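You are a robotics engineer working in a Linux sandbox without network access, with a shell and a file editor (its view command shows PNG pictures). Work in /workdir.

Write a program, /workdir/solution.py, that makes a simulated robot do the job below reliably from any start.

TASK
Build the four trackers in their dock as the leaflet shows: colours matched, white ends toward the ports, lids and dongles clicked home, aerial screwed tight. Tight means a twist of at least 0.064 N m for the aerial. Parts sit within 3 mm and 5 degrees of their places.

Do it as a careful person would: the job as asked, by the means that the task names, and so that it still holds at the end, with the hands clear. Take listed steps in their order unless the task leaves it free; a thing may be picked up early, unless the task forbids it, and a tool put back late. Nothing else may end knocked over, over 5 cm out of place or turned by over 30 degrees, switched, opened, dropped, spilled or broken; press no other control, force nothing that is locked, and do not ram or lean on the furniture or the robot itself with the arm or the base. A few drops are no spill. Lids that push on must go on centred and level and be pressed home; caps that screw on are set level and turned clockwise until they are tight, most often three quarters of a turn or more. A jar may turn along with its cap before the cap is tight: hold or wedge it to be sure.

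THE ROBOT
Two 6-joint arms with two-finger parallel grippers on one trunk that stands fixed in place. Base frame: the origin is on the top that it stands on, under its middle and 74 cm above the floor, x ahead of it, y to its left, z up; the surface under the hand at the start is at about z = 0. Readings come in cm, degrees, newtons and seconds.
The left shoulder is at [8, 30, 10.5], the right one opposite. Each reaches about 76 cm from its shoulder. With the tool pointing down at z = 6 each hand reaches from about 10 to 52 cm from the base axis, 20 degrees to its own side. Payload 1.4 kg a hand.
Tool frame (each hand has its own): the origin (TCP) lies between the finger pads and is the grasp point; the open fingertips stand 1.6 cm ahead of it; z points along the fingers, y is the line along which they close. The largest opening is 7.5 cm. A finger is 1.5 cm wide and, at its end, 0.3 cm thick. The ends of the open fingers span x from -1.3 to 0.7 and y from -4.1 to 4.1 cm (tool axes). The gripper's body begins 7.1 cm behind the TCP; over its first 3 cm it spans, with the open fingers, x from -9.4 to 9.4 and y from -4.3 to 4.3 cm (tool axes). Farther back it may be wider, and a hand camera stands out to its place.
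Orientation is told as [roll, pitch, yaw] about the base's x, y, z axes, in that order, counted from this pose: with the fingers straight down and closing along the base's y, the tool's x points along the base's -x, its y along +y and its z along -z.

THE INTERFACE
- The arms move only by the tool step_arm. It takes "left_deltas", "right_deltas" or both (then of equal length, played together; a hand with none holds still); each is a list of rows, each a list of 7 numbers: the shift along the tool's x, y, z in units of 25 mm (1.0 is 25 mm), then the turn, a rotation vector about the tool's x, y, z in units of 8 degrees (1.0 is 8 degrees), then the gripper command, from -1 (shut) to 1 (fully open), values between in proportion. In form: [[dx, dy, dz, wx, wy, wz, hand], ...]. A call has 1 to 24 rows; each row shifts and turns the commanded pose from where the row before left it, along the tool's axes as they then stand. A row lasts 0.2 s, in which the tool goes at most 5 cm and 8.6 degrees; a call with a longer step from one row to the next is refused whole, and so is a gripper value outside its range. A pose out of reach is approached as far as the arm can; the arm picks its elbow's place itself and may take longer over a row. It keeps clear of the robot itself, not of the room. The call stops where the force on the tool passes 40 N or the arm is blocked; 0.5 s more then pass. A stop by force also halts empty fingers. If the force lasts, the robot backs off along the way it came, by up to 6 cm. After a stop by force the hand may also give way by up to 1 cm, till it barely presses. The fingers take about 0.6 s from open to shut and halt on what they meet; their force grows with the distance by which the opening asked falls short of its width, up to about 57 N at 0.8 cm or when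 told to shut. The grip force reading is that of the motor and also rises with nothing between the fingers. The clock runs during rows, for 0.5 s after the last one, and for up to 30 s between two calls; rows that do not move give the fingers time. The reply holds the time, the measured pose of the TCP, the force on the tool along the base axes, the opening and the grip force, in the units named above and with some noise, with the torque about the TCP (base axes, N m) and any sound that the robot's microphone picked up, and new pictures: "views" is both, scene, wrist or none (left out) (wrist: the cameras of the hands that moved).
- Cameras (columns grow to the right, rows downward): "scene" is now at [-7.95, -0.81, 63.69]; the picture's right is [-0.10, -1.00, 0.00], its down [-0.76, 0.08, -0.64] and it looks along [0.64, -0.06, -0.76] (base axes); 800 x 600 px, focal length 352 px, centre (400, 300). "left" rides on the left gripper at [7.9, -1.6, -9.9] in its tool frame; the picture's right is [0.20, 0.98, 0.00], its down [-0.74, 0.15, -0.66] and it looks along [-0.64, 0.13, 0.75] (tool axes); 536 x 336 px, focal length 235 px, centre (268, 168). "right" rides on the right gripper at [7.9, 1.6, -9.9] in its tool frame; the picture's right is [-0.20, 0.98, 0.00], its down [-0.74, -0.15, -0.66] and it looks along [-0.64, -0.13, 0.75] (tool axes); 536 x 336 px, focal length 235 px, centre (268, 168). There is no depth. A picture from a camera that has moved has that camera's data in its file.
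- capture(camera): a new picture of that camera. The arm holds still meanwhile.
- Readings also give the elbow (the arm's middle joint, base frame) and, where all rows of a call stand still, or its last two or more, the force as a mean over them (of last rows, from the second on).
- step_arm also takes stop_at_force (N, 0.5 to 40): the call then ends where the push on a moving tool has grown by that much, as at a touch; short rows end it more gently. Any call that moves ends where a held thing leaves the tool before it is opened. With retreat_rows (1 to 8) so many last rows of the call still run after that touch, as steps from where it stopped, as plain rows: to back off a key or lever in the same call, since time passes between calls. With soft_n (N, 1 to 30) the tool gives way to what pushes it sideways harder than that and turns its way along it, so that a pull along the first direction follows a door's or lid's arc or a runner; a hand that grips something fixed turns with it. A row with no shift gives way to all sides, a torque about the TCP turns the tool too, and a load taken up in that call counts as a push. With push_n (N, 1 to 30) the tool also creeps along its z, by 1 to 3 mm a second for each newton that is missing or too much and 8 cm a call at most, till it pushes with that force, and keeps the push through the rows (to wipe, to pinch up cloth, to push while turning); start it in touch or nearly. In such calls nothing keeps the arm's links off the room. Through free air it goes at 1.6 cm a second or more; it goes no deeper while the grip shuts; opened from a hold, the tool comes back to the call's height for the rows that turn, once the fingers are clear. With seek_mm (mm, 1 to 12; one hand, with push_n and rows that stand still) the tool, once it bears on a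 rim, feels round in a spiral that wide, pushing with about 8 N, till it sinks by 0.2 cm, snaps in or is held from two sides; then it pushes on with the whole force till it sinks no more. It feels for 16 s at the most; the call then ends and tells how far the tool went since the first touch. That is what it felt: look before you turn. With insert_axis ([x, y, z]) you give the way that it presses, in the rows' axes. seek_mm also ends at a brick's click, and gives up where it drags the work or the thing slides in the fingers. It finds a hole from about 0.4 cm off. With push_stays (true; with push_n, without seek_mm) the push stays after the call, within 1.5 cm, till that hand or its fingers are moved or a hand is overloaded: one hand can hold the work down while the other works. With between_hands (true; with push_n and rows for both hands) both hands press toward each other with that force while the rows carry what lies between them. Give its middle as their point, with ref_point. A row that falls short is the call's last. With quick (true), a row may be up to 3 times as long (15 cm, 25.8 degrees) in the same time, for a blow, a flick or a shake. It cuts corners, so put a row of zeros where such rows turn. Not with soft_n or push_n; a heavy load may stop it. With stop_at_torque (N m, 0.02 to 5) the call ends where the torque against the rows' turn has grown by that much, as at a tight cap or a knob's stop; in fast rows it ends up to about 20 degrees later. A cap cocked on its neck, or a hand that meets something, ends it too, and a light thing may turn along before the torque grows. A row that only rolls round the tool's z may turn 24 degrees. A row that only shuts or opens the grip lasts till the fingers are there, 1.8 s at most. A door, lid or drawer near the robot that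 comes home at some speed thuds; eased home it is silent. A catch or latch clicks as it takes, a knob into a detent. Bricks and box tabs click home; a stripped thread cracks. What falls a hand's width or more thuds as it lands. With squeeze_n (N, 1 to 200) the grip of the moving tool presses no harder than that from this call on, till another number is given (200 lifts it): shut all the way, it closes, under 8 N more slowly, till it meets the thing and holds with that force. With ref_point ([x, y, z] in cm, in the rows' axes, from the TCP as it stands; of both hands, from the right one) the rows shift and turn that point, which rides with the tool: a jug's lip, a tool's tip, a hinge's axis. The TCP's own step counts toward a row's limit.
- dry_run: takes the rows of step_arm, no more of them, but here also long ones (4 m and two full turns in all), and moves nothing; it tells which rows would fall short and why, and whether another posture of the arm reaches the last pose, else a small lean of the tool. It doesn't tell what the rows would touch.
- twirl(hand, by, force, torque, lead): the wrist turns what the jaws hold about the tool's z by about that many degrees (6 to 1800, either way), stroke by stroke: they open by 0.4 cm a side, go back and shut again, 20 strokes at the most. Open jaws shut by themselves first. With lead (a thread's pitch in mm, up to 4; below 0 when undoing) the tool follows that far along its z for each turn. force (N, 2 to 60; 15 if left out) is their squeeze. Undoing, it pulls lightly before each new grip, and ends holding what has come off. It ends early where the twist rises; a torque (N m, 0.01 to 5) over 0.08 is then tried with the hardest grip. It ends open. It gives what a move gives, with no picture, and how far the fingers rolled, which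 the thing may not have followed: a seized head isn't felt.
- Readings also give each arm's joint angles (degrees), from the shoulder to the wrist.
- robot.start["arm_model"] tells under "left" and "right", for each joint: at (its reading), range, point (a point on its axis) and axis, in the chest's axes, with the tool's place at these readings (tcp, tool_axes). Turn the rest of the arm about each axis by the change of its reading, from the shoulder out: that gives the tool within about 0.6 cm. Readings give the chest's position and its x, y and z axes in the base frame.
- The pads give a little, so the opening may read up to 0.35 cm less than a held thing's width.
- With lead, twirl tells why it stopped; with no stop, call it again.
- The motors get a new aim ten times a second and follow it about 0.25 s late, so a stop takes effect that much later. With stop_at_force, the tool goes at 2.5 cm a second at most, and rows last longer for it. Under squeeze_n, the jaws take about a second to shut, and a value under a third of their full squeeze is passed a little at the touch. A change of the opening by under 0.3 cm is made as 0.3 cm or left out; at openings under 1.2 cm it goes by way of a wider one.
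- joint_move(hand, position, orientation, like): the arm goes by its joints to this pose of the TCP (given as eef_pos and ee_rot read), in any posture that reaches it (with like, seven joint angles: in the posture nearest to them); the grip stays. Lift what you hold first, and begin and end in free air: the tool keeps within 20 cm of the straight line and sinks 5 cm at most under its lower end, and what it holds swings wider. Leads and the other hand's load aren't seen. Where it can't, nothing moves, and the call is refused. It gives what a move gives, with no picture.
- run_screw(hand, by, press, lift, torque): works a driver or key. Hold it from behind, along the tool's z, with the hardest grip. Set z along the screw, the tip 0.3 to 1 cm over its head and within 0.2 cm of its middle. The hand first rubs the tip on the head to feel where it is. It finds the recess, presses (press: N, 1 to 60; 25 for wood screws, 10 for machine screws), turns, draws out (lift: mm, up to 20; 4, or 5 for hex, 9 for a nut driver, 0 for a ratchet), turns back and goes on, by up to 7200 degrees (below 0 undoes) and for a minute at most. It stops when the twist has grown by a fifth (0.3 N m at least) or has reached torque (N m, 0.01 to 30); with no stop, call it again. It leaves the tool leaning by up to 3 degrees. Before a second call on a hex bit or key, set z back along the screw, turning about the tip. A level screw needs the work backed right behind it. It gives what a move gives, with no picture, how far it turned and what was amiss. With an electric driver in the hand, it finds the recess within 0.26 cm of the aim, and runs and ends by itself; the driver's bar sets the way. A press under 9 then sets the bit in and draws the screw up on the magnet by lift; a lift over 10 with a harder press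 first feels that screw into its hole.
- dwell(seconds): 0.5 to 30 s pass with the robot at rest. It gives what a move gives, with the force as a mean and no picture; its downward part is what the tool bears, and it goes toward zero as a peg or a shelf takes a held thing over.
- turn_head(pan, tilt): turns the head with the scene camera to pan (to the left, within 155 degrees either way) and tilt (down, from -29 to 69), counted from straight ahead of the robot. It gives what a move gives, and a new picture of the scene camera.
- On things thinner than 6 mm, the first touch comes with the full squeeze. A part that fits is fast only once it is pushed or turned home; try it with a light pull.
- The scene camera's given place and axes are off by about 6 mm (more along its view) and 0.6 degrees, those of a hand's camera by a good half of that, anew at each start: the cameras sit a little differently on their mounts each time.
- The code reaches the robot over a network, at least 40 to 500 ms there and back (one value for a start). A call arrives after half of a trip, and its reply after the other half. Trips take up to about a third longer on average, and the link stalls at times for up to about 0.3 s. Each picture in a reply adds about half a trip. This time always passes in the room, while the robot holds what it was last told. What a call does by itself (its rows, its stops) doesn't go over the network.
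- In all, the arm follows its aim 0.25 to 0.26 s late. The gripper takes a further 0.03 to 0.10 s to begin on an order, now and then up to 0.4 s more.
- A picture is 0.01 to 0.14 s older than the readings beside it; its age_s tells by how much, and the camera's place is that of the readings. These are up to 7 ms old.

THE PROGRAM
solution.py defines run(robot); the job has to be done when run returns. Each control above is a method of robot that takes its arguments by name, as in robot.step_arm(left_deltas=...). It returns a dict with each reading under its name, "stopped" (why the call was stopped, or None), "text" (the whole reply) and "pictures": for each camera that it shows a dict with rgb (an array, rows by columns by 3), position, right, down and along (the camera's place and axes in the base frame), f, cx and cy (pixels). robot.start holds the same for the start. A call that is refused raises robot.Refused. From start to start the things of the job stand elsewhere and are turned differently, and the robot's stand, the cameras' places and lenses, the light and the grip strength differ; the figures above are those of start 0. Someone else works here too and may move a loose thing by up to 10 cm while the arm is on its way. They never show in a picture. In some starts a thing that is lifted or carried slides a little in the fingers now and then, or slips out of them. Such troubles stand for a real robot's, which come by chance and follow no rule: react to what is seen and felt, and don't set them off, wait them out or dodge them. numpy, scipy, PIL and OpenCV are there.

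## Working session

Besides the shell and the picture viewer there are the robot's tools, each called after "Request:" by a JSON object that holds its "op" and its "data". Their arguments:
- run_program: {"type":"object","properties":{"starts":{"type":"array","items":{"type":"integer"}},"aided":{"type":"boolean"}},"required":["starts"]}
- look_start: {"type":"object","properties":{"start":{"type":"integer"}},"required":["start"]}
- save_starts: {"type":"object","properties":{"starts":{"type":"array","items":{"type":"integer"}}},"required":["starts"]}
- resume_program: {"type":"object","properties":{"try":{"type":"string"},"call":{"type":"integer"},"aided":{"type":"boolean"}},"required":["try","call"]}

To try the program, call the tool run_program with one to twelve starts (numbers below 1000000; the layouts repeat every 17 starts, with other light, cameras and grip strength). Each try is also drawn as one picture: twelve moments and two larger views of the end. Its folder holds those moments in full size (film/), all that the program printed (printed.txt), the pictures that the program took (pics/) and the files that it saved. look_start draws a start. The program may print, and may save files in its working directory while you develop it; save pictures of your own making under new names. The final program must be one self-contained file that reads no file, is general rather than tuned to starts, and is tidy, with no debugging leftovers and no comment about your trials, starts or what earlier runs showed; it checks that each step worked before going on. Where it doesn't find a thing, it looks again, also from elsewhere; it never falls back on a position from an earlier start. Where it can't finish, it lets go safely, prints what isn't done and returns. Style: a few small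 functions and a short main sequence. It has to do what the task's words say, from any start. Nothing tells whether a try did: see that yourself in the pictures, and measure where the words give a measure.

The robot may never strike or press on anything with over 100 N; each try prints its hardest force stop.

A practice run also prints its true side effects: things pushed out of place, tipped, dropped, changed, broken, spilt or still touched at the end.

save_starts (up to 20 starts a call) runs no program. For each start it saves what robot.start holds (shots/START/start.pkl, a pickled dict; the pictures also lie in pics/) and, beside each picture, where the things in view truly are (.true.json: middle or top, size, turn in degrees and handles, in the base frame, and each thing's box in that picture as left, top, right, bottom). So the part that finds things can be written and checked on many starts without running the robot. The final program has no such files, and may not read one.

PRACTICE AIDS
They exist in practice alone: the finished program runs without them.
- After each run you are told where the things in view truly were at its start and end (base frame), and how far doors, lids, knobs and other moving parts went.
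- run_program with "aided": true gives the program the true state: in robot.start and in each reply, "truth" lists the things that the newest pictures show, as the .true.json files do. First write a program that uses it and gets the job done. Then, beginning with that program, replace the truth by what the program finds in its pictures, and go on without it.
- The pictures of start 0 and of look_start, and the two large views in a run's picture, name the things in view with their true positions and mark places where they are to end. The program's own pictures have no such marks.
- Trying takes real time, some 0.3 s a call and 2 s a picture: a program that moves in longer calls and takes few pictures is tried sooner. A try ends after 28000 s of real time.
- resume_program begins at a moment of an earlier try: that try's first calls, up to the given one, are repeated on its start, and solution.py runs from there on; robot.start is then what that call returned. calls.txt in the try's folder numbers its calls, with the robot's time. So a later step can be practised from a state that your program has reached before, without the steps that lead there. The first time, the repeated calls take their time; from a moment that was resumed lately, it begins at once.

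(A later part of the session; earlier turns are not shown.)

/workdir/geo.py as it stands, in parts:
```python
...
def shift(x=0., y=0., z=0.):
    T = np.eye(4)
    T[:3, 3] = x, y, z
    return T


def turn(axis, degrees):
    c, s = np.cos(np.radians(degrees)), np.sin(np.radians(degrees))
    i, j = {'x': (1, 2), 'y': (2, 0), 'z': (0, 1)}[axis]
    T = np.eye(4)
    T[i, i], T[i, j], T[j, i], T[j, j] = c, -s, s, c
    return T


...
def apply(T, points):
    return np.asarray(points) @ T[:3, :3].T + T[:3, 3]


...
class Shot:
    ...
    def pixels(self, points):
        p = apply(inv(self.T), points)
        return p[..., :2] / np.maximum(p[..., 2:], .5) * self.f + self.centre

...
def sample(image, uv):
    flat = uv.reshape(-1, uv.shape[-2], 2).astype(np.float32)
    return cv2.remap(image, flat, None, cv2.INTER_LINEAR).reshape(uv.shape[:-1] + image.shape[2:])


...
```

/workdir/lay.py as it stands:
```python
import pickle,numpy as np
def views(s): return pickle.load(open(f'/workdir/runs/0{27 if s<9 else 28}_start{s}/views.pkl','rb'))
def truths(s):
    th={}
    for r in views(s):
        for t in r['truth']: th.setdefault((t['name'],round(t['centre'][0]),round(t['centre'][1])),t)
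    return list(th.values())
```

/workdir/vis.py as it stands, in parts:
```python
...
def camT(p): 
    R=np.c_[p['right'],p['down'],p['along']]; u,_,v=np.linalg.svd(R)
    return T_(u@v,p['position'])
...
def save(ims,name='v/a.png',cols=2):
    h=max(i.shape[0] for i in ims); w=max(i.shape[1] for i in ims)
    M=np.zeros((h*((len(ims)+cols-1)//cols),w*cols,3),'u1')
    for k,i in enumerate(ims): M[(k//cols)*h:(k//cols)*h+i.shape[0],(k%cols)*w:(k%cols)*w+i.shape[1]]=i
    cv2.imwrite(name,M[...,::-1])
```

```bash
cd /workdir && cat > z7.py <<'E'
from lay import *
from geo import *
from kin import camT
from vis import save
ims=[]
def rect(s,i,name,pts):
    t=[t for t in truths(s) if t['name']==name][0]; T=shift(*t['centre'][:2])@turn('z',t['yaw']); p=views(s)[i]['pictures']['scene']; sh=Shot(p,camT(p))
    return sample(sh.raw,sh.pixels(apply(T,pts)))
for s,i,th in ((4,5,20),(11,5,20),(4,5,25),(11,5,25)):
    u,v=np.meshgrid(np.arange(-24,24,.08),np.arange(32,-3,-.08)); a=np.radians(th)
    im=rect(s,i,'leaflet',np.stack([u,-9.65+v*np.sin(a),v*np.cos(a)],-1)); im=(255*(im/255.)**.7).astype('u1')
    im[::62,::6]=255,0,0; im[::6,50::62]=255,0,0; ims.append(im)
u,v=np.meshgrid(np.arange(-45,45,.15),np.arange(25,-40,-.15)); ims.append(rect(4,5,'leaflet',np.stack([u,v,0*u],-1))); ims[-1][::67,::4]=255,0,0
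L=pickle.load(open('runs/020_start1/log.pkl','rb')); e=L[3]; sh=Shot(e['pic'],e['tool']@e['mount'])
u,v=np.meshgrid(np.arange(-9,9,.04),np.arange(9,-9,-.04)); T=shift(35.2,-41.1)@turn('z',-75)
im=sample(sh.raw,sh.pixels(apply(T,np.stack([u,v,0*u+1.8],-1)))); im[::25,::5]=255,0,0; im[::5,::25]=255,0,0; ims.append(im)
save(ims,cols=3)
E
python3 z7.py
```

```text
(no output)
```

View /workdir/v/a.png

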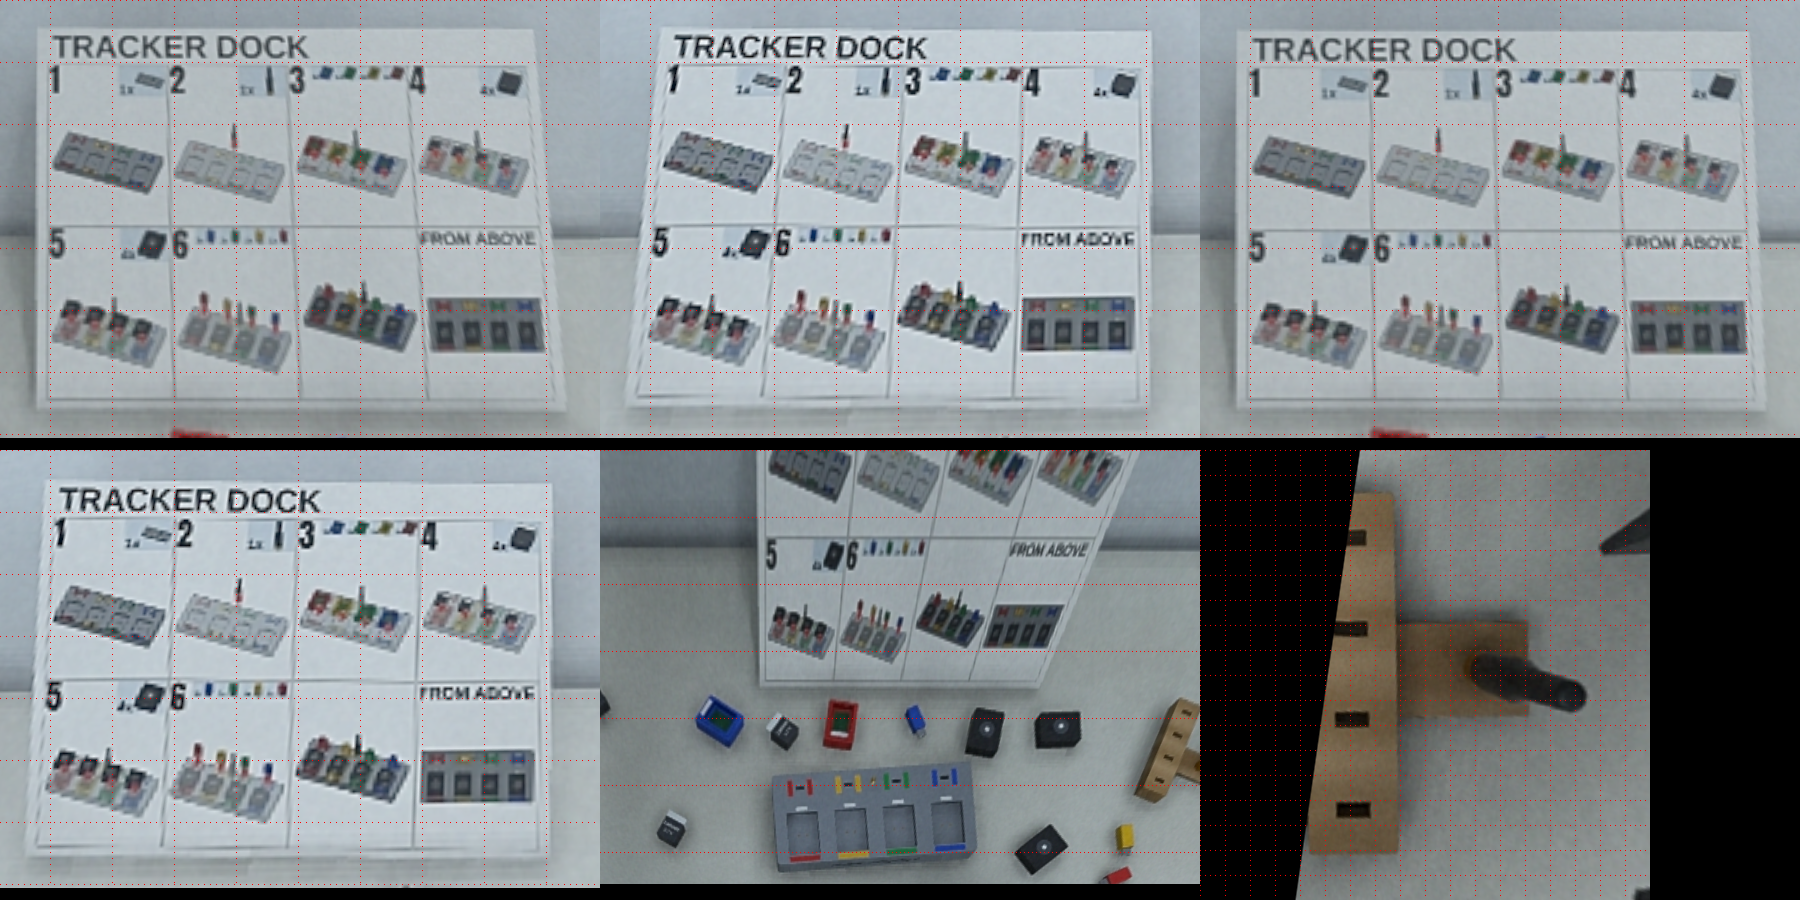

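```bash
mkdir -p /workdir/src && cd /workdir/src && cat > 1_geometry.py <<'E'
"""Builds the four trackers in their dock, in the leaflet's order: aerial, shells, batteries, lids, dongles.

Lengths are in cm, angles in degrees, forces in N. Poses are 4x4 matrices in the base frame unless said otherwise.
"""
from itertools import product

import cv2
import numpy as np
from scipy.spatial.transform import Rotation

inv, norm = np.linalg.inv, np.linalg.norm
rng = np.random.default_rng(0)


class Trouble(Exception):
    """A step did not work as planned."""


# ---------------------------------------------------------------- Poses

def shift(x=0., y=0., z=0.):
    T = np.eye(4)
    T[:3, 3] = x, y, z
    return T


def turn(axis, degrees):
    c, s = np.cos(np.radians(degrees)), np.sin(np.radians(degrees))
    i, j = {'x': (1, 2), 'y': (2, 0), 'z': (0, 1)}[axis]
    T = np.eye(4)
    T[i, i], T[i, j], T[j, i], T[j, j] = c, -s, s, c
    return T


def frame(origin, y, z):
    """The pose with these y and z axes."""
    T = shift(*origin)
    T[:3, :3] = np.c_[np.cross(y, z), y, z]
    return T


def pose(v):
    """The pose of a shift and a rotation vector (radians)."""
    T = shift(*v[:3])
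    T[:3, :3] = cv2.Rodrigues(np.array(v[3:], float))[0]
    return T


def vector(T):
    return np.r_[T[:3, 3], Rotation.from_matrix(T[:3, :3]).as_rotvec()]


def apply(T, points):
    return np.asarray(points) @ T[:3, :3].T + T[:3, 3]


def unit(v):
    return v / np.maximum(norm(v, axis=-1, keepdims=True), 1e-9)


def yaw_of(T):
    return np.degrees(np.arctan2(T[1, 0], T[0, 0]))


def apart(A, B):
    """Distance and angle between two poses."""
    v = vector(inv(A) @ B)
    return norm(v[:3]), np.degrees(norm(v[3:]))


def about(point, R):
    return shift(*point) @ R @ shift(*-np.asarray(point, float))


def grid(*axes):
    return np.array(list(product(*axes)), float)


CORNERS = grid(*[(-1, 1)] * 3)


# ---------------------------------------------------------------- The robot's build

SIDE = {'left': 1, 'right': -1}
UPPER, FORE, BEND = 26.4, np.hypot(24.5, 6), np.degrees(np.arctan2(6, 24.5))
LIMITS = np.array([[-140, -88, BEND + 8, -88, 10, -118], [165, 118, 175, 88, 170, 118]])
STIFFNESS = np.array([80, 80, 80, 10, 10, 10.])  # N m per radian
FRICTION = np.array([.24, .55, .35, .27, .4, .35])  # how far each joint trails its command
PARK = np.array([0, -25, 76, 65, 90, 0.])
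DOWN, TIP = turn('y', 180), shift(0, 0, 1.55)
MOUNT = {'left': shift(7.93, -1.655, -9.91) @ turn('x', -10) @ turn('y', -40) @ turn('z', 74.56),
         'right': shift(7.91, 1.655, -9.97) @ turn('x', 10) @ turn('y', -40) @ turn('z', 105.3)}
# A finger's corners in the tool frame, with y counted from its pad.
FINGER = np.array([[.69, .01, 1.547], [.619, .296, 1.481], [.642, .751, -1.172], [.649, 3.061, -6.719],
                   [-.61, -.024, 1.459], [-8.391, .381, -6.885], [.92, .3, -6.7]])


def links(side, q):
    """The frames of the six joints and of the tool."""
    frames = [shift(6, 30 * side, 10.5) @ turn('z', -side * q[0])]
    for offset, axis, angle in (((2, 0, 0), 'y', q[1]), ((0, 0, UPPER), 'y', q[2]), ((-6, 0, 24.5), 'y', q[3]),
                                ((0, 0, 7.4), 'x', side * (90 - q[4])), ((0, 0, 0), 'z', -side * q[5])):
        step = turn(axis, angle)
        step[:3, 3] = offset
        frames.append(frames[-1] @ step)
    return frames + [frames[-1] @ shift(4.4, 0, 16.63)]


def joints(side, T):
    """The joint angles that give this tool pose; out of reach they break LIMITS."""
    wrist = apply(T, [-4.4, 0, -16.63]) - [6, 30 * side, 10.5]
    swing = np.degrees(np.arctan2(wrist[1], wrist[0]))
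    L = turn('z', -swing) @ T
    pitch, lean = np.degrees(np.arctan2(L[0, 2], L[2, 2])) % 360, -np.degrees(np.arcsin(np.clip(L[1, 2], -1, 1)))
    r = np.hypot(*wrist[:2]) - 2 - 7.4 * np.sin(np.radians(pitch))
    z = wrist[2] - 7.4 * np.cos(np.radians(pitch))
    bend = np.arccos(np.clip((r * r + z * z - UPPER ** 2 - FORE ** 2) / (2 * UPPER * FORE), -1, 1))
    shoulder = np.degrees(np.arctan2(r, z) - np.arctan2(FORE * np.sin(bend), UPPER + FORE * np.cos(bend)))
    elbow = np.degrees(bend) + BEND
    roll = yaw_of(turn('x', -lean) @ turn('y', -pitch) @ L)
    return np.array([-side * swing, shoulder, elbow, pitch - shoulder - elbow, 90 - side * lean, -side * roll])


def slack(q):
    return min((q - LIMITS[0]).min(), (LIMITS[1] - q).min())


def wind_up(side, q, force, point):
    """How far the soft joints must be commanded beyond q to exert a force at a point."""
    F = links(side, q)
    axes = np.array([-side * F[0][:3, 2], F[1][:3, 1], F[2][:3, 1], F[3][:3, 1], -side * F[4][:3, 0], -side * F[5][:3, 2]])
    levers = (point - np.array([f[:3, 3] for f in F[:6]])) / 100
    return np.degrees((axes * np.cross(levers, force)).sum(1) / STIFFNESS)


def hand_balls(name):
    """Balls (x, y, z, radius, direction in which they open) that stand for a shut hand."""
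    balls = []
    for z in (1.5, .7, -.2, -1.2, -2.2, -3.1, -4, -4.9, -5.8, -6.7, -9):
        back, thick = max(-8.4, .93 * z - 2), np.interp(-z, [-1.5, 1.17, 6.7], [.3, .75, 3.06])
        for x, y, s in product(np.linspace(back, .65, 2 + int(-back / 1.4)), (0, thick), (1, -1)):
            balls.append([x, s * y, z, np.interp(-z, [-1.5, 7], [.08, .45]), s])
    balls += [[*p, .5, 0] for p in grid(np.linspace(-9.4, 1, 7), np.linspace(-4.3, 4.3, 6), [-7.2])]
    balls += [[*p, .5, 0] for p in grid([-9.4, -4.2, 1], [-4.3, 0, 4.3], [-10])]
    camera = apply(MOUNT[name], [0, 0, -1])
    balls += [[*p, 1.2, 0] for p in np.linspace([-2, 0, -11], camera, 7)] + [[*camera, 2.5, 0]]
    return np.array(balls + [[-4.4, 0, z, 3.8, 0] for z in (-12, -15, -18)])


def block(T, half, radius=0.):
    """An obstacle: a box, grown by a radius."""
    return np.r_[T[:3, :3].ravel(), T[:3, 3], half, radius]


def capsule(a, b, radius):
    a, b = np.array(a, float), np.array(b, float)
    z = unit(b - a)
    return block(frame((a + b) / 2, unit(np.cross(z, [.6, .8, .01])), z), [0, 0, norm(b - a) / 2], radius)


def distances(points, blocks):
    """From each point to each obstacle, as an array of obstacles by points."""
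    local = (points - blocks[:, None, 9:12]) @ blocks[:, :9].reshape(-1, 3, 3)
    return norm(np.maximum(abs(local) - blocks[:, None, 12:15], 0), axis=2) - blocks[:, 15:]


def outline(obstacle):
    """Points whose hull holds an obstacle."""
    corners = CORNERS * obstacle[12:15] @ obstacle[:9].reshape(3, 3).T + obstacle[9:12]
    return (corners[:, None] + obstacle[15] * unit(grid(*[(-1, 0, 1)] * 3))).reshape(-1, 3)


STAND = [capsule([0, 0, 4], [-16, 0, 58], 4.4), capsule([0, 0, 0], [0, 0, 4], 6.2),
         *(capsule([6, 30 * s, 0], [6, 30 * s, 10.5], 6.7) for s in (1, -1)),
         *(block(shift(6, 30 * s, .4), [3.8, 10.2, .5]) for s in (1, -1))]


E
cat > 2_things.py <<'E'
# ---------------------------------------------------------------- What the things look like

class Prism:
    """An upright prism with rounded corners: 'solid', a 'hole' in those before it, or 'paint' on them."""

    def __init__(self, kind, colour, centre, half, z0, z1, corner=0.):
        self.kind, self.colour = kind, np.array(colour, float)
        steps = np.linspace(0, np.pi / 2, 6 if corner > .35 else 3)
        angles = (np.arange(4)[:, None] * np.pi / 2 + steps).ravel()
        signs = np.repeat([[1, 1], [-1, 1], [-1, -1], [1, -1]], len(steps), 0)
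        ring = centre + signs * (np.array(half) - corner) + corner * np.c_[np.cos(angles), np.sin(angles)]
        ring = ring[norm(ring - np.roll(ring, 1, 0), axis=1) > 1e-6]
        after = np.roll(ring, -1, 0)
        out = unit((after - ring)[:, ::-1] * [1, -1])
        self.normals = np.vstack([np.c_[out, np.zeros(len(out))], [0, 0, 1], [0, 0, -1]])
        self.offsets = np.r_[(out * ring).sum(1), z1, -z0]
        self.lines = [(np.r_[a, z1], np.r_[b, z1]) for a, b in zip(ring, after)]
        if kind != 'paint':
            self.lines += [(np.r_[a, z0], np.r_[b, z0]) for a, b in zip(ring, after)]
            self.lines += [(np.r_[a, z0], np.r_[a, z1]) for a in ring]

    def span(self, eye, rays):
        """Where rays enter and leave the prism."""
        slope = rays @ self.normals.T
        t = (self.offsets - self.normals @ eye) / np.where(abs(slope) < 1e-9, 1e-9, slope)
        return np.where(slope < 0, t, -1e9).max(1), np.where(slope < 0, 1e9, t).min(1)


class Model:
    def __init__(self, half, *prisms):
        self.half, self.prisms = np.array(half), prisms
        samples = []
        for a, b in (line for prism in prisms for line in prism.lines):
            length = norm(b - a)
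            n = int(min(length / .22 + .5, 6 + length))
            samples += [(a + (i + .5) / n * (b - a), (b - a) / length) for i in range(n)]
        self.points, self.tangents = np.array(samples).transpose(1, 0, 2)

    def cast(self, T, eye, rays):
        """The depth and the colour that rays meet."""
        eye, rays = apply(inv(T), eye), rays @ T[:3, :3]
        depth, colour = np.full(len(rays), 1e6), np.ones((len(rays), 3))
        for prism in self.prisms:
            enter, leave = prism.span(eye, rays)
            if prism.kind == 'solid':
                hit = (0 < enter) & (enter < np.minimum(leave, depth))
            else:
                hit = (enter <= depth + 1e-3) & (depth - 1e-3 <= leave)
            depth[hit] = {'solid': enter, 'hole': leave, 'paint': depth}[prism.kind][hit]
            colour[hit] = prism.colour
        return depth, colour


def paint(colour, centre, half, z, corner=0.):
    return Prism('paint', colour, centre, half, z - .01, z, corner)


def rod(colour, radius, z0, z1):
    return Prism('solid', colour, (0, 0), (radius, radius), z0, z1, radius)


# Colours are relative to the table's.
HUES = {'red': (.72, .14, .14), 'yellow': (1, .8, .14), 'green': (.16, .6, .26), 'blue': (.2, .33, .85)}
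WHITE, GREY, BLACK, WOOD = (1.1, 1.12, 1.17), (.62, .68, .78), (.17, .17, .19), (.78, .57, .35)
BAYS = {'red': -10.5, 'yellow': -3.5, 'green': 3.5, 'blue': 10.5}
DOCK_TOP, BAY_Y, PORT_Y = 2.5, -2.2, 4.4


def dock_model():
    """The dock's origin is the middle of its top."""
    prisms = [Prism('solid', GREY, (0, 0), (14.46, 6.485), -DOCK_TOP, 0, .5)]
    for colour, x in BAYS.items():
        prisms += [paint(HUES[colour], (x + s * 1.425, PORT_Y), (.37, 1.195), 0) for s in (-1, 1)]
        prisms += [paint(HUES[colour], (x, -5.9), (2.19, .39), 0), paint(WHITE, (x, 1.345), (.815, .267), 0),
                   Prism('hole', BLACK, (x, PORT_Y), (.625, .254), -1, 0)]
    return Model((14.46, 6.485, DOCK_TOP), *prisms)


def part_model(kind, colour):
    """A part's origin is the middle of its box; white ends are toward +y, a dongle's plug toward -z."""
    hue = np.array(HUES.get(colour, BLACK))
    if kind == 'shell':
        return Model((2.18, 2.99, .925), Prism('solid', hue, (0, 0), (2.18, 2.99), -.925, .565, .3),
                     Prism('solid', hue, (0, 0), (1.83, 2.66), .565, .925, .2),
                     Prism('hole', hue * .6, (0, -.2), (1.555, 2.07), 0, .925),
                     paint(WHITE, (0, 2.265), (1.225, .3), .925), paint((.08, .28, .13), (0, -.2), (1.19, 1.7), 0))
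    if kind == 'battery':
        return Model((1.48, 1.98, .785), Prism('solid', (.25, .26, .3), (0, -.44), (1.48, 1.54), -.785, .785),
                     Prism('solid', (.95, .96, 1), (0, 1.54), (1.48, .44), -.785, .785),
                     paint((.36, .37, .41), (0, -.4), (1.05, .8), .785))
    if kind == 'lid':
        return Model((2.18, 2.98, .705), Prism('solid', BLACK, (0, 0), (2.18, 2.98), -.705, .705, .3),
                     paint((.33, .35, .41), (0, 0), (1.12, 1.12), .705, 1.12), paint(WHITE, (0, 0), (.33, .33), .705, .33))
    if kind == 'dongle':
        return Model((.885, .56, 2.2), Prism('solid', hue, (0, 0), (.885, .56), -1.1, 2.2, .15),
                     Prism('solid', (.66, .69, .74), (0, 0), (.59, .21), -2.2, -1.1))
    if kind == 'aerial':
        return Model((.76, .76, 4.25), rod((.62, .42, .12), .79, -4.25, -3.25), rod(BLACK, .75, -3.25, .35),
                     rod(BLACK, .5, .35, 2.25), rod(BLACK, .44, 2.25, 4.1))
    return Model((4.65, 7.2, .9), Prism('solid', WOOD, (-2.85, 0), (1.8, 7.2), -.9, .9),
                 Prism('solid', WOOD, (1.8, 0), (2.85, 2), -.9, -.4),
                 *(Prism('hole', BLACK, (-2.85, y), (.65, .28), 0, .9) for y in (-5.4, -1.8, 1.8, 5.4)))


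DOCK = dock_model()
STOCK = {('rack', None): 1, ('aerial', None): 1, ('lid', None): 4, ('battery', None): 4,
         **{(kind, colour): 1 for kind in ('shell', 'dongle') for colour in HUES}}
MODELS = {name: part_model(*name) for name in STOCK}
# The leaflet's board (origin: the middle of its foot; y runs up it): patches of ink and of blank paper.
BOARD = turn('x', 60)
INK = np.vstack([grid(np.linspace(-18.5, .5, 8), [28.5]), grid([-17.5, -15, -12.5, 3, 5, 7, 13, 15, 17], [18.7]),
                 grid([-17.5, -15, -12.5, 3, 5.5, 8, 13, 15.5, 18], [5.9])])
PAPER = np.vstack([grid([5, 9, 13, 17], [28.5]), grid([-17, -13, -7, -3, 3, 7, 13, 17], [1.8, 14.6]),
                   grid([-17, -13, -7, -3, 3, 7, 13, 17], [22.8]), grid([3, 7, 13, 17], [10])])


class Thing:
    def __init__(self, name, T, quality=1.):
        self.name, self.kind, self.model, self.T, self.quality = name, name[0], MODELS[name], T, quality

    def blocks(self, T=None):
        T = self.T if T is None else T
        if self.kind == 'aerial':
            return [block(T @ shift(0, 0, -1.9), [0, 0, 1.9], .78), block(T @ shift(0, 0, 2), [0, 0, 1.8], .5)]
        if self.kind == 'rack':
            return [block(T @ shift(-2.85), [1.8, 7.2, .9]), block(T @ shift(1.8, 0, -.65), [2.85, 2, .25])]
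        return [block(T, self.model.half)]


def resting_poses(name, tumbled):
    """The ways in which a thing may lie on the table, before it is turned about the vertical."""
    kind, half = name[0], MODELS[name].half
    upright, on_side = shift(z=half[2]), shift(z=half[0]) @ turn('y', 90)
    if kind == 'dongle':
        return [shift(z=half[1]) @ turn('x', 90), on_side]
    if kind == 'aerial':
        return [shift(z=.6) @ upright] + [on_side] * tumbled
    return [upright] + [upright @ DOWN, on_side, on_side @ DOWN] * (tumbled and kind != 'rack')


E
cat > 3_vision.py <<'E'
# ---------------------------------------------------------------- Fitting a model to a picture

def tone(rgb):
    """Colour with its brightness played down, so that shading counts for less than paint."""
    return rgb - .6 * rgb.mean(-1, keepdims=True)


def tint(rgb):
    """Colour as saturation plus a little log brightness; the table's is zero."""
    light = rgb.mean(-1, keepdims=True)
    return (rgb - light) / (light + .12) + .25 * np.log(light + .05)


def sample(image, uv):
    flat = uv.reshape(-1, uv.shape[-2], 2).astype(np.float32)
    return cv2.remap(image, flat, None, cv2.INTER_LINEAR).reshape(uv.shape[:-1] + image.shape[2:])


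class Shot:
    """A picture, balanced on the table's colour, with its camera's pose and a mask of what the robot leaves free."""

    def __init__(self, picture, T, hidden=()):
        self.T, self.f, self.centre = T, picture['f'], np.array([picture['cx'], picture['cy']]) - .5
        rgb = picture['rgb'].astype(np.float32)
        self.free = np.zeros(rgb.shape[:2], np.float32)
        self.free[3:-3, 3:-3] = 1
        self.free = self.without(hidden)
        few = rgb[::4, ::4][self.free[::4, ::4] > 0]
        pale = few[few.min(1) >= min(.74, np.median(few.min(1) / (few.max(1) + 1))) * few.max(1)]
        self.rgb = rgb / np.median(pale[pale.sum(1) >= np.percentile(pale.sum(1), 55)], 0)
        self.tone = tone(self.rgb)

    def pixels(self, points):
        p = apply(inv(self.T), points)
        return p[..., :2] / np.maximum(p[..., 2:], .5) * self.f + self.centre

    def rays(self, uv):
        return unit(np.c_[(uv - self.centre) / self.f, np.ones(len(uv))]) @ self.T[:3, :3].T

    def without(self, bodies):
        """The free mask, less the hulls of these sets of points."""
        free = self.free.copy()
        for points in bodies:
            points = points[apply(inv(self.T), points)[:, 2] > .5]
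            if len(points):
                hull = cv2.convexHull(self.pixels(points).round().astype(np.int32))
                cv2.fillConvexPoly(free, hull, 0)
                cv2.polylines(free, [hull], True, 0, 5)
        return free


def render(scene, eye, rays):
    depth, colour = np.full(len(rays), 1e5), np.ones((len(rays), 3))
    for model, T in scene:
        d, c = model.cast(T, eye, rays)
        colour[d < depth], depth = c[d < depth], np.minimum(d, depth)
    return depth, colour


def expected_edges(shot, model, T, others):
    """The model's points that should show as edges, their normals in the picture, and the steps in tone there."""
    eye, points = shot.T[:3, 3], apply(T, model.points)
    uv = shot.pixels(points)
    keep = sample(shot.free, uv[None])[0] > .99
    uv, points = uv[keep], points[keep]
    across = unit(shot.pixels(points + .01 * model.tangents[keep] @ T[:3, :3].T) - uv)[:, ::-1] * [1, -1]
    offsets = np.array([-1.4, -.05, .05, 1.4])[:, None, None]
    depth, colour = render([(model, T), *others], eye, shot.rays((uv + offsets * across).reshape(-1, 2)))
    depth, colour = depth.reshape(4, len(uv)), tone(colour).reshape(4, len(uv), 3)
    step = colour[2] - colour[1]
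    size = norm(step, axis=1)
    good = ((abs(depth[1:3].min(0) - norm(points - eye, axis=1)) < .08) & (size > .19)
            & (norm(colour[3] - colour[0] - step, axis=1) < .3 * size))
    return points[good], across[good], step[good]


def find_edges(shot, uv, across, step, reach):
    """Looks across each expected edge for its step; gives where that lies, and whether it was found."""
    s = np.arange(-reach - 1.25, reach + 1.26, .25)
    line = uv[:, None] + s[:, None] * across[:, None]
    profile = sum(sample(shot.tone, line + k * across[:, None, ::-1] * [1, -1]) for k in (-1, 0, 1)) / 3
    change, s, size = profile[:, 8:] - profile[:, :-8], s[4:-4], norm(step, axis=1)
    rise = (change * unit(step)[:, None]).sum(2)
    merit = np.minimum(rise, size[:, None]) + .1 * rise - .5 * np.sqrt(np.maximum((change ** 2).sum(2) - rise ** 2, 0))
    peak = (rise[:, 1:-1] >= rise[:, 2:]) & (rise[:, 1:-1] > rise[:, :-2]) & (sample(shot.free, line)[:, 5:-5] > .99)
    k, i = np.arange(len(uv)), np.where(peak, merit[:, 1:-1] * (1 - .4 * (s[1:-1] / reach) ** 2), -1).argmax(1) + 1
    window = np.clip(i[:, None] + np.arange(-4, 5), 0, len(s) - 1)
    weight = np.maximum(rise[k[:, None], window] - .6 * rise[k, i][:, None], 1e-9)
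    offset = (weight * s[window]).sum(1) / weight.sum(1)
    return uv + offset[:, None] * across, peak[k, i - 1] & (merit[k, i] > .02 + .12 * size)


def sweep(shot, edges, pivot, spread):
    """Tries many random moves about a pivot, ever finer; gives the pivot's pose that meets the edges best."""
    points, across, step = (a[::1 + len(a) // 150] for a in edges)
    points, best = apply(inv(pivot), points), np.zeros(6)
    for scale, gap, count in ((1.2, 3.5, 2000), (.35, 2.2, 700), (.12, 1.5, 300)):
        moves = np.vstack([best, best + scale * spread * rng.normal(size=(count, 6))])
        moved = points @ Rotation.from_rotvec(moves[:, 3:]).as_matrix().transpose(0, 2, 1) + moves[:, None, :3]
        uv = shot.pixels(apply(pivot, moved))
        change = sample(shot.tone, uv + gap * across) - sample(shot.tone, uv - gap * across)
        merit = np.maximum(1 - norm(change - .85 * step, axis=2) / norm(step, axis=1), 0) * sample(shot.free, uv)
        best = moves[(merit.mean(1) - .002 * ((moves / spread) ** 2).sum(1)).argmax()]
    return pivot @ pose(best)


def fit(shot, edges_at, T, spread, pivot=None):
    """Fits a pose to the edges in a picture. It may stray from T by about `spread`, along and about the pivot's axes.

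    Gives the pose, the share of edges that agree, and the information about the pivot's pose.
    """
    prior, spread = shift(*T[:3, 3]) if pivot is None else pivot, np.r_[spread[:3], np.radians(spread[3:])]
    pivot, offset = prior, inv(prior) @ T
    for reach in (0, 3.5, 2, 1.5):
        edges = edges_at(pivot @ offset)
        if len(edges[0]) < 6:
            return T, 0., np.zeros((6, 6))
        if not reach:
            pivot = sweep(shot, edges, pivot, spread)
            continue
        points, across = apply(inv(pivot), edges[0]), edges[1]
        target, found = find_edges(shot, shot.pixels(edges[0]), across, edges[2], reach)
        for scale in np.geomspace(reach / 2, max(.4, reach / 6), 5):
            to_camera = inv(shot.T) @ pivot
            p = apply(to_camera, points)
            miss = ((shot.pixels(apply(pivot, points)) - target) * across).sum(1)
            pull = np.c_[across, -(across * p[:, :2]).sum(1) / p[:, 2]] * shot.f / p[:, 2:] @ to_camera[:3, :3]
            J = np.c_[pull, np.cross(points, pull)]
            weight = found / (1 + (miss / scale) ** 2) ** 2 / (2 * scale) ** 2
            information = J.T * weight @ J
            gradient = J.T @ (weight * miss) + vector(inv(prior) @ pivot) / spread ** 2
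            pivot = pivot @ pose(-np.linalg.solve(information + np.diag(spread ** -2), gradient))
    return pivot @ offset, np.mean(found & (abs(miss) < .8)), information


def fit_model(shot, model, T, spread, others=(), pivot=None):
    return fit(shot, lambda T: expected_edges(shot, model, T, others), T, spread, pivot)


def camera_mount(picture, name):
    """The hand camera's pose on the tool, from the outline of the open fingers."""
    shot = Shot(picture, np.eye(4))
    lines = [(1, 2, .1, .9, 8), (2, 3, .1, .55, 8), (4, 0, .3, .7, 3), (5, 4, .4, .94, 12), (0, 1, .5, .5, 1)]
    points, tangents = np.array([((FINGER[a] + t * (FINGER[b] - FINGER[a]) + [0, 3.75, 0]) * [1, s, 1],
                                  (FINGER[b] - FINGER[a]) * [s, 1, s])
                                 for s in (-1, 1) for a, b, *span in lines for t in np.linspace(*span)]).transpose(1, 0, 2)

    def edges_at(T):
        across = unit(shot.pixels(apply(T, points + .01 * tangents)) - shot.pixels(apply(T, points)))[:, ::-1] * [1, -1]
        return apply(T, points), across, np.full((len(points), 3), .25)
    T, quality, _ = fit(shot, edges_at, inv(MOUNT[name]), [.2, .2, .45, .18, .18, .18], np.eye(4))
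    return inv(T), quality


# ---------------------------------------------------------------- Finding things anywhere in a picture

CELL = .2
PLAN = np.stack(np.meshgrid(np.arange(-26, 82, CELL), np.arange(-86, 86, CELL), [0.], indexing='ij'), -1)[:, :, 0]
PALETTE = {**HUES, 'wood': WOOD, 'dark': (.22, .22, .25), 'table': (1, 1, 1), 'shade': (.62, .62, .62), 'tan': (1, .88, .7)}


class PlanView:
    """A picture laid flat on a level plane, with each cell named after the nearest colour of the palette."""

    def __init__(self, shot, height, hidden=(), reach=110):
        self.shot, self.points = shot, PLAN + [0, 0, height]
        uv = shot.pixels(self.points)
        self.free = (sample(shot.without(hidden), uv) > .99) & (norm(self.points - shot.T[:3, 3], axis=2) < reach)
        self.tint, self.label = np.zeros(PLAN.shape, np.float32), np.full(PLAN.shape[:2], -1)
        self.tint[self.free] = seen = tint(sample(shot.rgb, uv)[self.free])
        shades = tint(np.array(list(PALETTE.values())))
        self.label[self.free] = ((shades ** 2).sum(1) - 2 * seen @ shades.T).argmin(1)

    def blobs(self, colour, least, most):
        """The cells of each patch of a colour whose area lies between these bounds."""
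        mask = cv2.morphologyEx(np.uint8(self.label == list(PALETTE).index(colour)), cv2.MORPH_OPEN, np.ones((2, 2)))
        _, index, stats, _ = cv2.connectedComponentsWithStats(mask)
        return [np.argwhere(index[i:i + h, j:j + w] == n) + [i, j]
                for n, (j, i, w, h, area) in enumerate(stats) if n and least < area * CELL ** 2 < most]

    def draw(self, model, T, border=1):
        """How a model would show: the first cell of its window, which cells it covers, and their tints."""
        eye, corners = self.shot.T[:3, 3], apply(T, CORNERS * model.half)
        flat = eye + (corners - eye) * ((self.points[0, 0, 2] - eye[2]) / np.minimum(corners[:, 2:] - eye[2], -3))
        cells = np.clip((flat - PLAN[0, 0])[:, :2] / CELL, border, np.array(PLAN.shape[:2]) - border - 2).astype(int)
        first, last = cells.min(0) - border, cells.max(0) + border + 2
        points = self.points[first[0]:last[0], first[1]:last[1]]
        depth, colour = model.cast(T, eye, unit(points.reshape(-1, 3) - eye))
        covered = (depth < 1e5).reshape(points.shape[:2])
        return first, covered, tint(colour * .9).reshape(points.shape) * covered[..., None]

    def window(self, first, size):
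        return slice(first[0], first[0] + size[0]), slice(first[1], first[1] + size[1])

    def background(self, window):
        bare = self.tint[window][self.label[window] > list(PALETTE).index('dark')]
        return np.median(bare, 0) if len(bare) else np.zeros(3)

    def match(self, model, T, cells):
        """Slides a model over a patch: gives how much of the picture it explains at best, and its pose there."""
        first, covered, tints = self.draw(model, T)
        play = np.maximum((np.ptp(cells, axis=0) - covered.shape) // 2, 0) + 9
        start = np.maximum(first - play, 0)
        window = self.window(start, covered.shape + 2 * play)
        picture = np.dstack([self.tint[window] - self.background(window), np.ones_like(self.free[window])])
        template = np.dstack([2 * tints, -(tints ** 2).sum(2)])
        gain = cv2.matchTemplate(np.float32(picture * self.free[window][..., None]), np.float32(template), cv2.TM_CCORR)
        best = np.unravel_index(gain.argmax(), gain.shape)
        return gain.max(), shift(*(start + best - first) * CELL) @ T

    def likeness(self, model, T):
        """How well a model explains its place and the bare table round it, and the share of it that is in view."""
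        first, covered, tints = self.draw(model, T, 5)
        window = self.window(first, covered.shape)
        error = np.minimum(norm(self.tint[window] - self.background(window) - tints, axis=2) / .5, 1) ** 2
        near, far = (cv2.dilate(np.uint8(covered), np.ones((n, n))) > 0 for n in (3, 9))
        inside, ring = covered & self.free[window], far & ~near & self.free[window]
        if not inside.any() or not ring.any():
            return 0., 0.
        return 1 - error[inside].mean() - 1.5 * error[ring].mean(), inside.sum() / covered.sum()

    def erase(self, model, T):
        first, covered, _ = self.draw(model, T, 3)
        window, near = self.window(first, covered.shape), cv2.dilate(np.uint8(covered), np.ones((5, 5))) > 0
        self.free[window][near], self.label[window][near] = False, -1


def explain(view, cells, names, tumbled):
    """The thing, out of these, that explains a patch best."""
    eye, middle = view.shot.T[:3, 3], view.points[tuple(cells.T)].mean(0)
    found = []
    for name in names:
        for rest in resting_poses(name, tumbled):
            place = eye + (middle - eye) * (rest[2, 3] - eye[2]) / (middle[2] - eye[2])
            yaws = [0] if name[0] == 'aerial' and rest[2, 2] > .9 else range(0, 180 if name[0] == 'lid' else 360, 15)
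            tries = [view.match(MODELS[name], shift(*place[:2]) @ turn('z', yaw) @ rest, cells) for yaw in yaws]
            found.append((*max(tries, key=lambda t: t[0]), name))
    things, best = [], max(gain for gain, _, _ in found)
    for gain, T, name in found:
        if gain > .85 * best:
            T = fit_model(view.shot, MODELS[name], T, [.25, .25, .12, .7, .7, 5])[0]
            for T in [T] + [about(apply(T, [0, 0, .55]), turn('z', 180)) @ T] * (name[0] == 'dongle'):
                likeness, share = view.likeness(MODELS[name], T)
                things.append(Thing(name, T, likeness * min(1, .3 + share) - .3 * (1 - gain / best)))
    return max(things, key=lambda thing: thing.quality, default=None)


def find_things(view, tumbled=False):
    """The loose things on the table. Each one found is taken out of the view."""
    searches = [('wood', 12, 110, [('rack', None)])]
    searches += [(colour, 7, 60, [('shell', colour), ('dongle', colour)]) for colour in HUES]
    searches += [('dark', 4, 110, [('lid', None), ('battery', None), ('aerial', None)])] * 2
    searches += [(colour, 1.5, 14, [('dongle', colour)]) for colour in HUES]
    things, tried = [], set()
    for colour, least, most, names in searches:
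        for cells in view.blobs(colour, least, most):
            if (key := (*cells[0], len(cells))) not in tried and view.free[tuple(cells.T)].mean() > .6:
                tried.add(key)
                thing = explain(view, cells, names, tumbled)
                if thing and thing.quality > .4:
                    things.append(thing)
                    view.erase(thing.model, thing.T)
    return things


def find_dock(shot):
    """Takes each coloured patch for one of the dock's marks, at every heading. Gives a pose and its merit."""
    view = PlanView(shot, DOCK_TOP)
    marks = {colour: [(x, -5.9), (x - 1.425, PORT_Y), (x + 1.425, PORT_Y)] for colour, x in BAYS.items()}
    probes = [(p, HUES[colour]) for colour in BAYS for p in marks[colour] + [(BAYS[colour] + s, -5.9) for s in (-1.4, 1.4)]]
    probes += [(p, GREY) for p in product((-13.6, -7, 0, 7, 13.6), (-5.7, 2))]
    points, wanted = np.array([p for p, _ in probes]), tint(np.array([c for _, c in probes]))
    turns = np.array([turn('z', yaw)[:2, :2].T for yaw in np.arange(0, 360, 1.5)])
    best = np.eye(4), 0.
    for colour in BAYS:
        for cells, mark in product(view.blobs(colour, .6, 8), marks[colour]):
            middle = PLAN[tuple(cells.T)].mean(0)[:2]
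            seen = sample(view.tint, (((points - mark) @ turns + middle - PLAN[0, 0, :2]) / CELL)[..., ::-1])
            merit = np.exp(-(norm(seen - wanted, axis=2) / .4) ** 2).mean(1)
            if merit.max() > best[1]:
                best = shift(*middle, DOCK_TOP) @ turn('z', 1.5 * merit.argmax()) @ shift(*-np.array(mark)), merit.max()
    return best


def find_leaflet(shot):
    """Searches for the leaflet's pattern of ink. Gives the pose of its foot (y points away) and its merit."""
    light = cv2.GaussianBlur(np.log(shot.rgb.mean(2) + .1), (0, 0), 2.5)
    points = apply(BOARD, np.pad(np.vstack([INK, PAPER]), ((0, 0), (0, 1))))
    pattern = unit(np.r_[np.full(len(INK), -1 / len(INK)), np.full(len(PAPER), 1 / len(PAPER))])
    tries = grid(np.arange(14, 68, 1.5), np.arange(-48, 48, 1.5), np.arange(-156, -23, 4))
    for step in (.5, .15, 0):
        merit = np.zeros(len(tries))
        for yaw in np.unique(tries[:, 2]):
            these = tries[:, 2] == yaw
            uv = shot.pixels(apply(turn('z', yaw), points) + (tries[these] * [1, 1, 0])[:, None])
            seen, free = sample(light, uv), sample(shot.free, uv)
            seen = (seen - (seen * free).sum(1, keepdims=True) / (free.sum(1, keepdims=True) + 1e-6)) * free
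            merit[these] = seen @ pattern / np.hypot(norm(seen, axis=1), .4)
        best = tries[merit.argmax()]
        tries = best + grid(*[range(-5, 6)] * 3) * [step, step, 2.5 * step]
    return shift(*best[:2]) @ turn('z', best[2]), merit.max()


E
cd /workdir && cat > mk.sh <<'E'
#!/bin/bash
cd /workdir && cat src/[1-9]_*.py > prog.py
E
chmod +x mk.sh && ./mk.sh && cat > tv1.py <<'E'
import time,sys
from prog import *
from lay import *
from kin import camT
def robot_hulls(r):
    H=[outline(b) for b in STAND]
    for h,s in SIDE.items():
        F=links(s,np.delete(r[h+'_joint angles'],2)); P=[f[:3,3] for f in F]
        H+=[outline(capsule(P[1],P[2],5)),outline(capsule(apply(F[2],[-4,0,0]),P[3],6)),outline(capsule(P[3],apply(F[6],[-4,0,-9]),6)),outline(block(F[6]@shift(0,0,-5),[9.5,7,7],1))]
    return H
def shot_of(r): p=r['pictures']['scene']; return Shot(p,camT(p),robot_hulls(r))
if __name__=='__main__':
  for s in range(17):
    V=views(s); th=truths(s); t0=time.time(); sh=[shot_of(V[i]) for i in (4,5,6)]
    D=[find_dock(x) for x in sh]; t1=time.time(); L=[find_leaflet(x) for x in sh]; t2=time.time()
    d=[t for t in th if 'dock' in t['name']][0]; W=shift(*d['centre'][:2],2.5)@turn('z',d['yaw'])
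    k=np.argmax([m for _,m in D]); T,q,_=fit_model(sh[k],DOCK,D[k][0],[.5,.5,.6,.6,.6,1.5])
    l=max(L,key=lambda x:x[1])[0]@shift(0,9.65); lt=[(t['centre'][:2],t['yaw']) for t in th if t['name']=='leaflet']
    M=[camera_mount(V[0]['pictures'][h],h) for h in SIDE]
    print(s,np.round([m for _,m in D],2),np.round(apart(W,T),1),round(q,2),'leaf',np.round([m for _,m in L],2),l[:2,3].round(1),round(yaw_of(l)),lt,'mount',[(round(m[1],2),round(apart(MOUNT[h],m[0])[0],2)) for h,m in zip(SIDE,M)],'%.1f %.1f'%(t1-t0,t2-t1))
E
OMP_NUM_THREADS=1 python3 tv1.py | sed 's/np.float64//g'
```

```text
0 [0.83 0.87 0.9 ] [0.9 0.5] 0.99 leaf [0.96 0.96 0.78] [ 60.8 -12.5] -87 [] mount [((0.88), (0.55)), ((0.89), (0.38))] 0.6 1.5
1 [0.89 0.82 0.87] [0.6 0.6] 0.94 leaf [0.83 0.94 0.83] [60.8 -1.9] -90 [] mount [((0.91), (0.46)), ((0.84), (0.44))] 0.5 1.1
2 [0.57 0.84 0.78] [0.4 0.6] 0.99 leaf [0.69 0.94 0.93] [61.8 15.9] -86 [] mount [((0.84), (0.35)), ((0.67), (0.65))] 0.4 1.0
3 [0.77 0.77 0.79] [1.5 0.5] 0.96 leaf [0.78 0.89 0.9 ] [53.4  7.9] -43 [] mount [((0.81), (0.25)), ((0.92), (0.86))] 0.4 1.4
4 [0.82 0.8  0.86] [1.  0.6] 1.0 leaf [0.92 0.91 0.58] [ 61.6 -20.4] -89 [([61.4, -20.0], -90.0)] mount [((0.95), (0.2)), ((0.81), (1.02))] 0.4 1.6
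5 [0.79 0.87 0.73] [1.2 1. ] 0.96 leaf [0.94 0.93 0.52] [ 58.3 -22.6] -91 [] mount [((0.94), (0.21)), ((0.86), (0.31))] 0.5 1.4
6 [0.86 0.84 0.78] [0.9 0.9] 0.99 leaf [0.95 0.96 0.61] [ 63.  -19.4] -86 [([61.4, -20.0], -90.0)] mount [((0.97), (0.41)), ((0.88), (0.24))] 0.6 1.8
7 [0.82 0.79 0.9 ] [1.  0.5] 0.96 leaf [0.9  0.94 0.94] [54.2  8.2] -43 [] mount [((0.66), (0.23)), ((0.78), (0.42))] 0.6 1.6
8 [0.79 0.79 0.9 ] [1.5 0.9] 0.98 leaf [0.93 0.91 0.76] [ 62.1 -18.2] -87 [([60.7, -19.6], -88.0)] mount [((0.95), (0.45)), ((0.83), (0.36))] 0.6 1.7
9 [0.89 0.84 0.87] [0.9 0.8] 0.91 leaf [0.92 0.91 0.75] [ 61.1 -10.1] -89 [] mount [((0.88), (0.28)), ((0.8), (0.55))] 0.5 1.6
10 [0.79 0.76 0.83] [1.4 0.5] 0.98 leaf [0.95 0.93 0.69] [ 65.8 -20.1] -87 [([61.4, -20.0], -90.0)] mount [((0.88), (0.52)), ((0.81), (0.41))] 0.5 1.7
11 [0.9  0.81 0.76] [1.  0.5] 1.0 leaf [0.76 0.96 0.95] [60.8 17.8] -90 [([61.3, 17.6], -91.0)] mount [((0.95), (0.64)), ((0.95), (0.54))] 0.6 1.7
12 [0.75 0.75 0.84] [0.2 0.3] 0.96 leaf [0.91 0.89 0.7 ] [ 60.8 -16.9] -90 [] mount [((0.97), (0.32)), ((0.88), (0.82))] 0.6 1.7
13 [0.86 0.75 0.69] [0.9 0.5] 0.98 leaf [0.92 0.9  0.44] [ 61.5 -22.8] -88 [([62.0, -22.4], -89.0)] mount [((0.97), (0.49)), ((0.81), (0.17))] 0.6 1.6
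14 [0.78 0.77 0.9 ] [0.5 0.3] 0.97 leaf [0.92 0.9  0.63] [ 62.9 -21. ] -88 [] mount [((0.95), (0.4)), ((0.83), (0.18))] 0.5 1.8
15 [0.81 0.86 0.54] [1.3 0.4] 0.98 leaf [0.93 0.92 0.53] [ 61.  -19.8] -92 [([60.4, -21.5], -94.0)] mount [((0.94), (0.3)), ((0.88), (0.82))] 0.6 1.9
16 [0.8  0.78 0.84] [0.6 0.8] 0.98 leaf [0.92 0.9  0.63] [ 64.4 -19.3] -87 [([62.1, -19.9], -90.0)] mount [((0.98), (0.15)), ((0.86), (0.17))] 0.5 1.8
```

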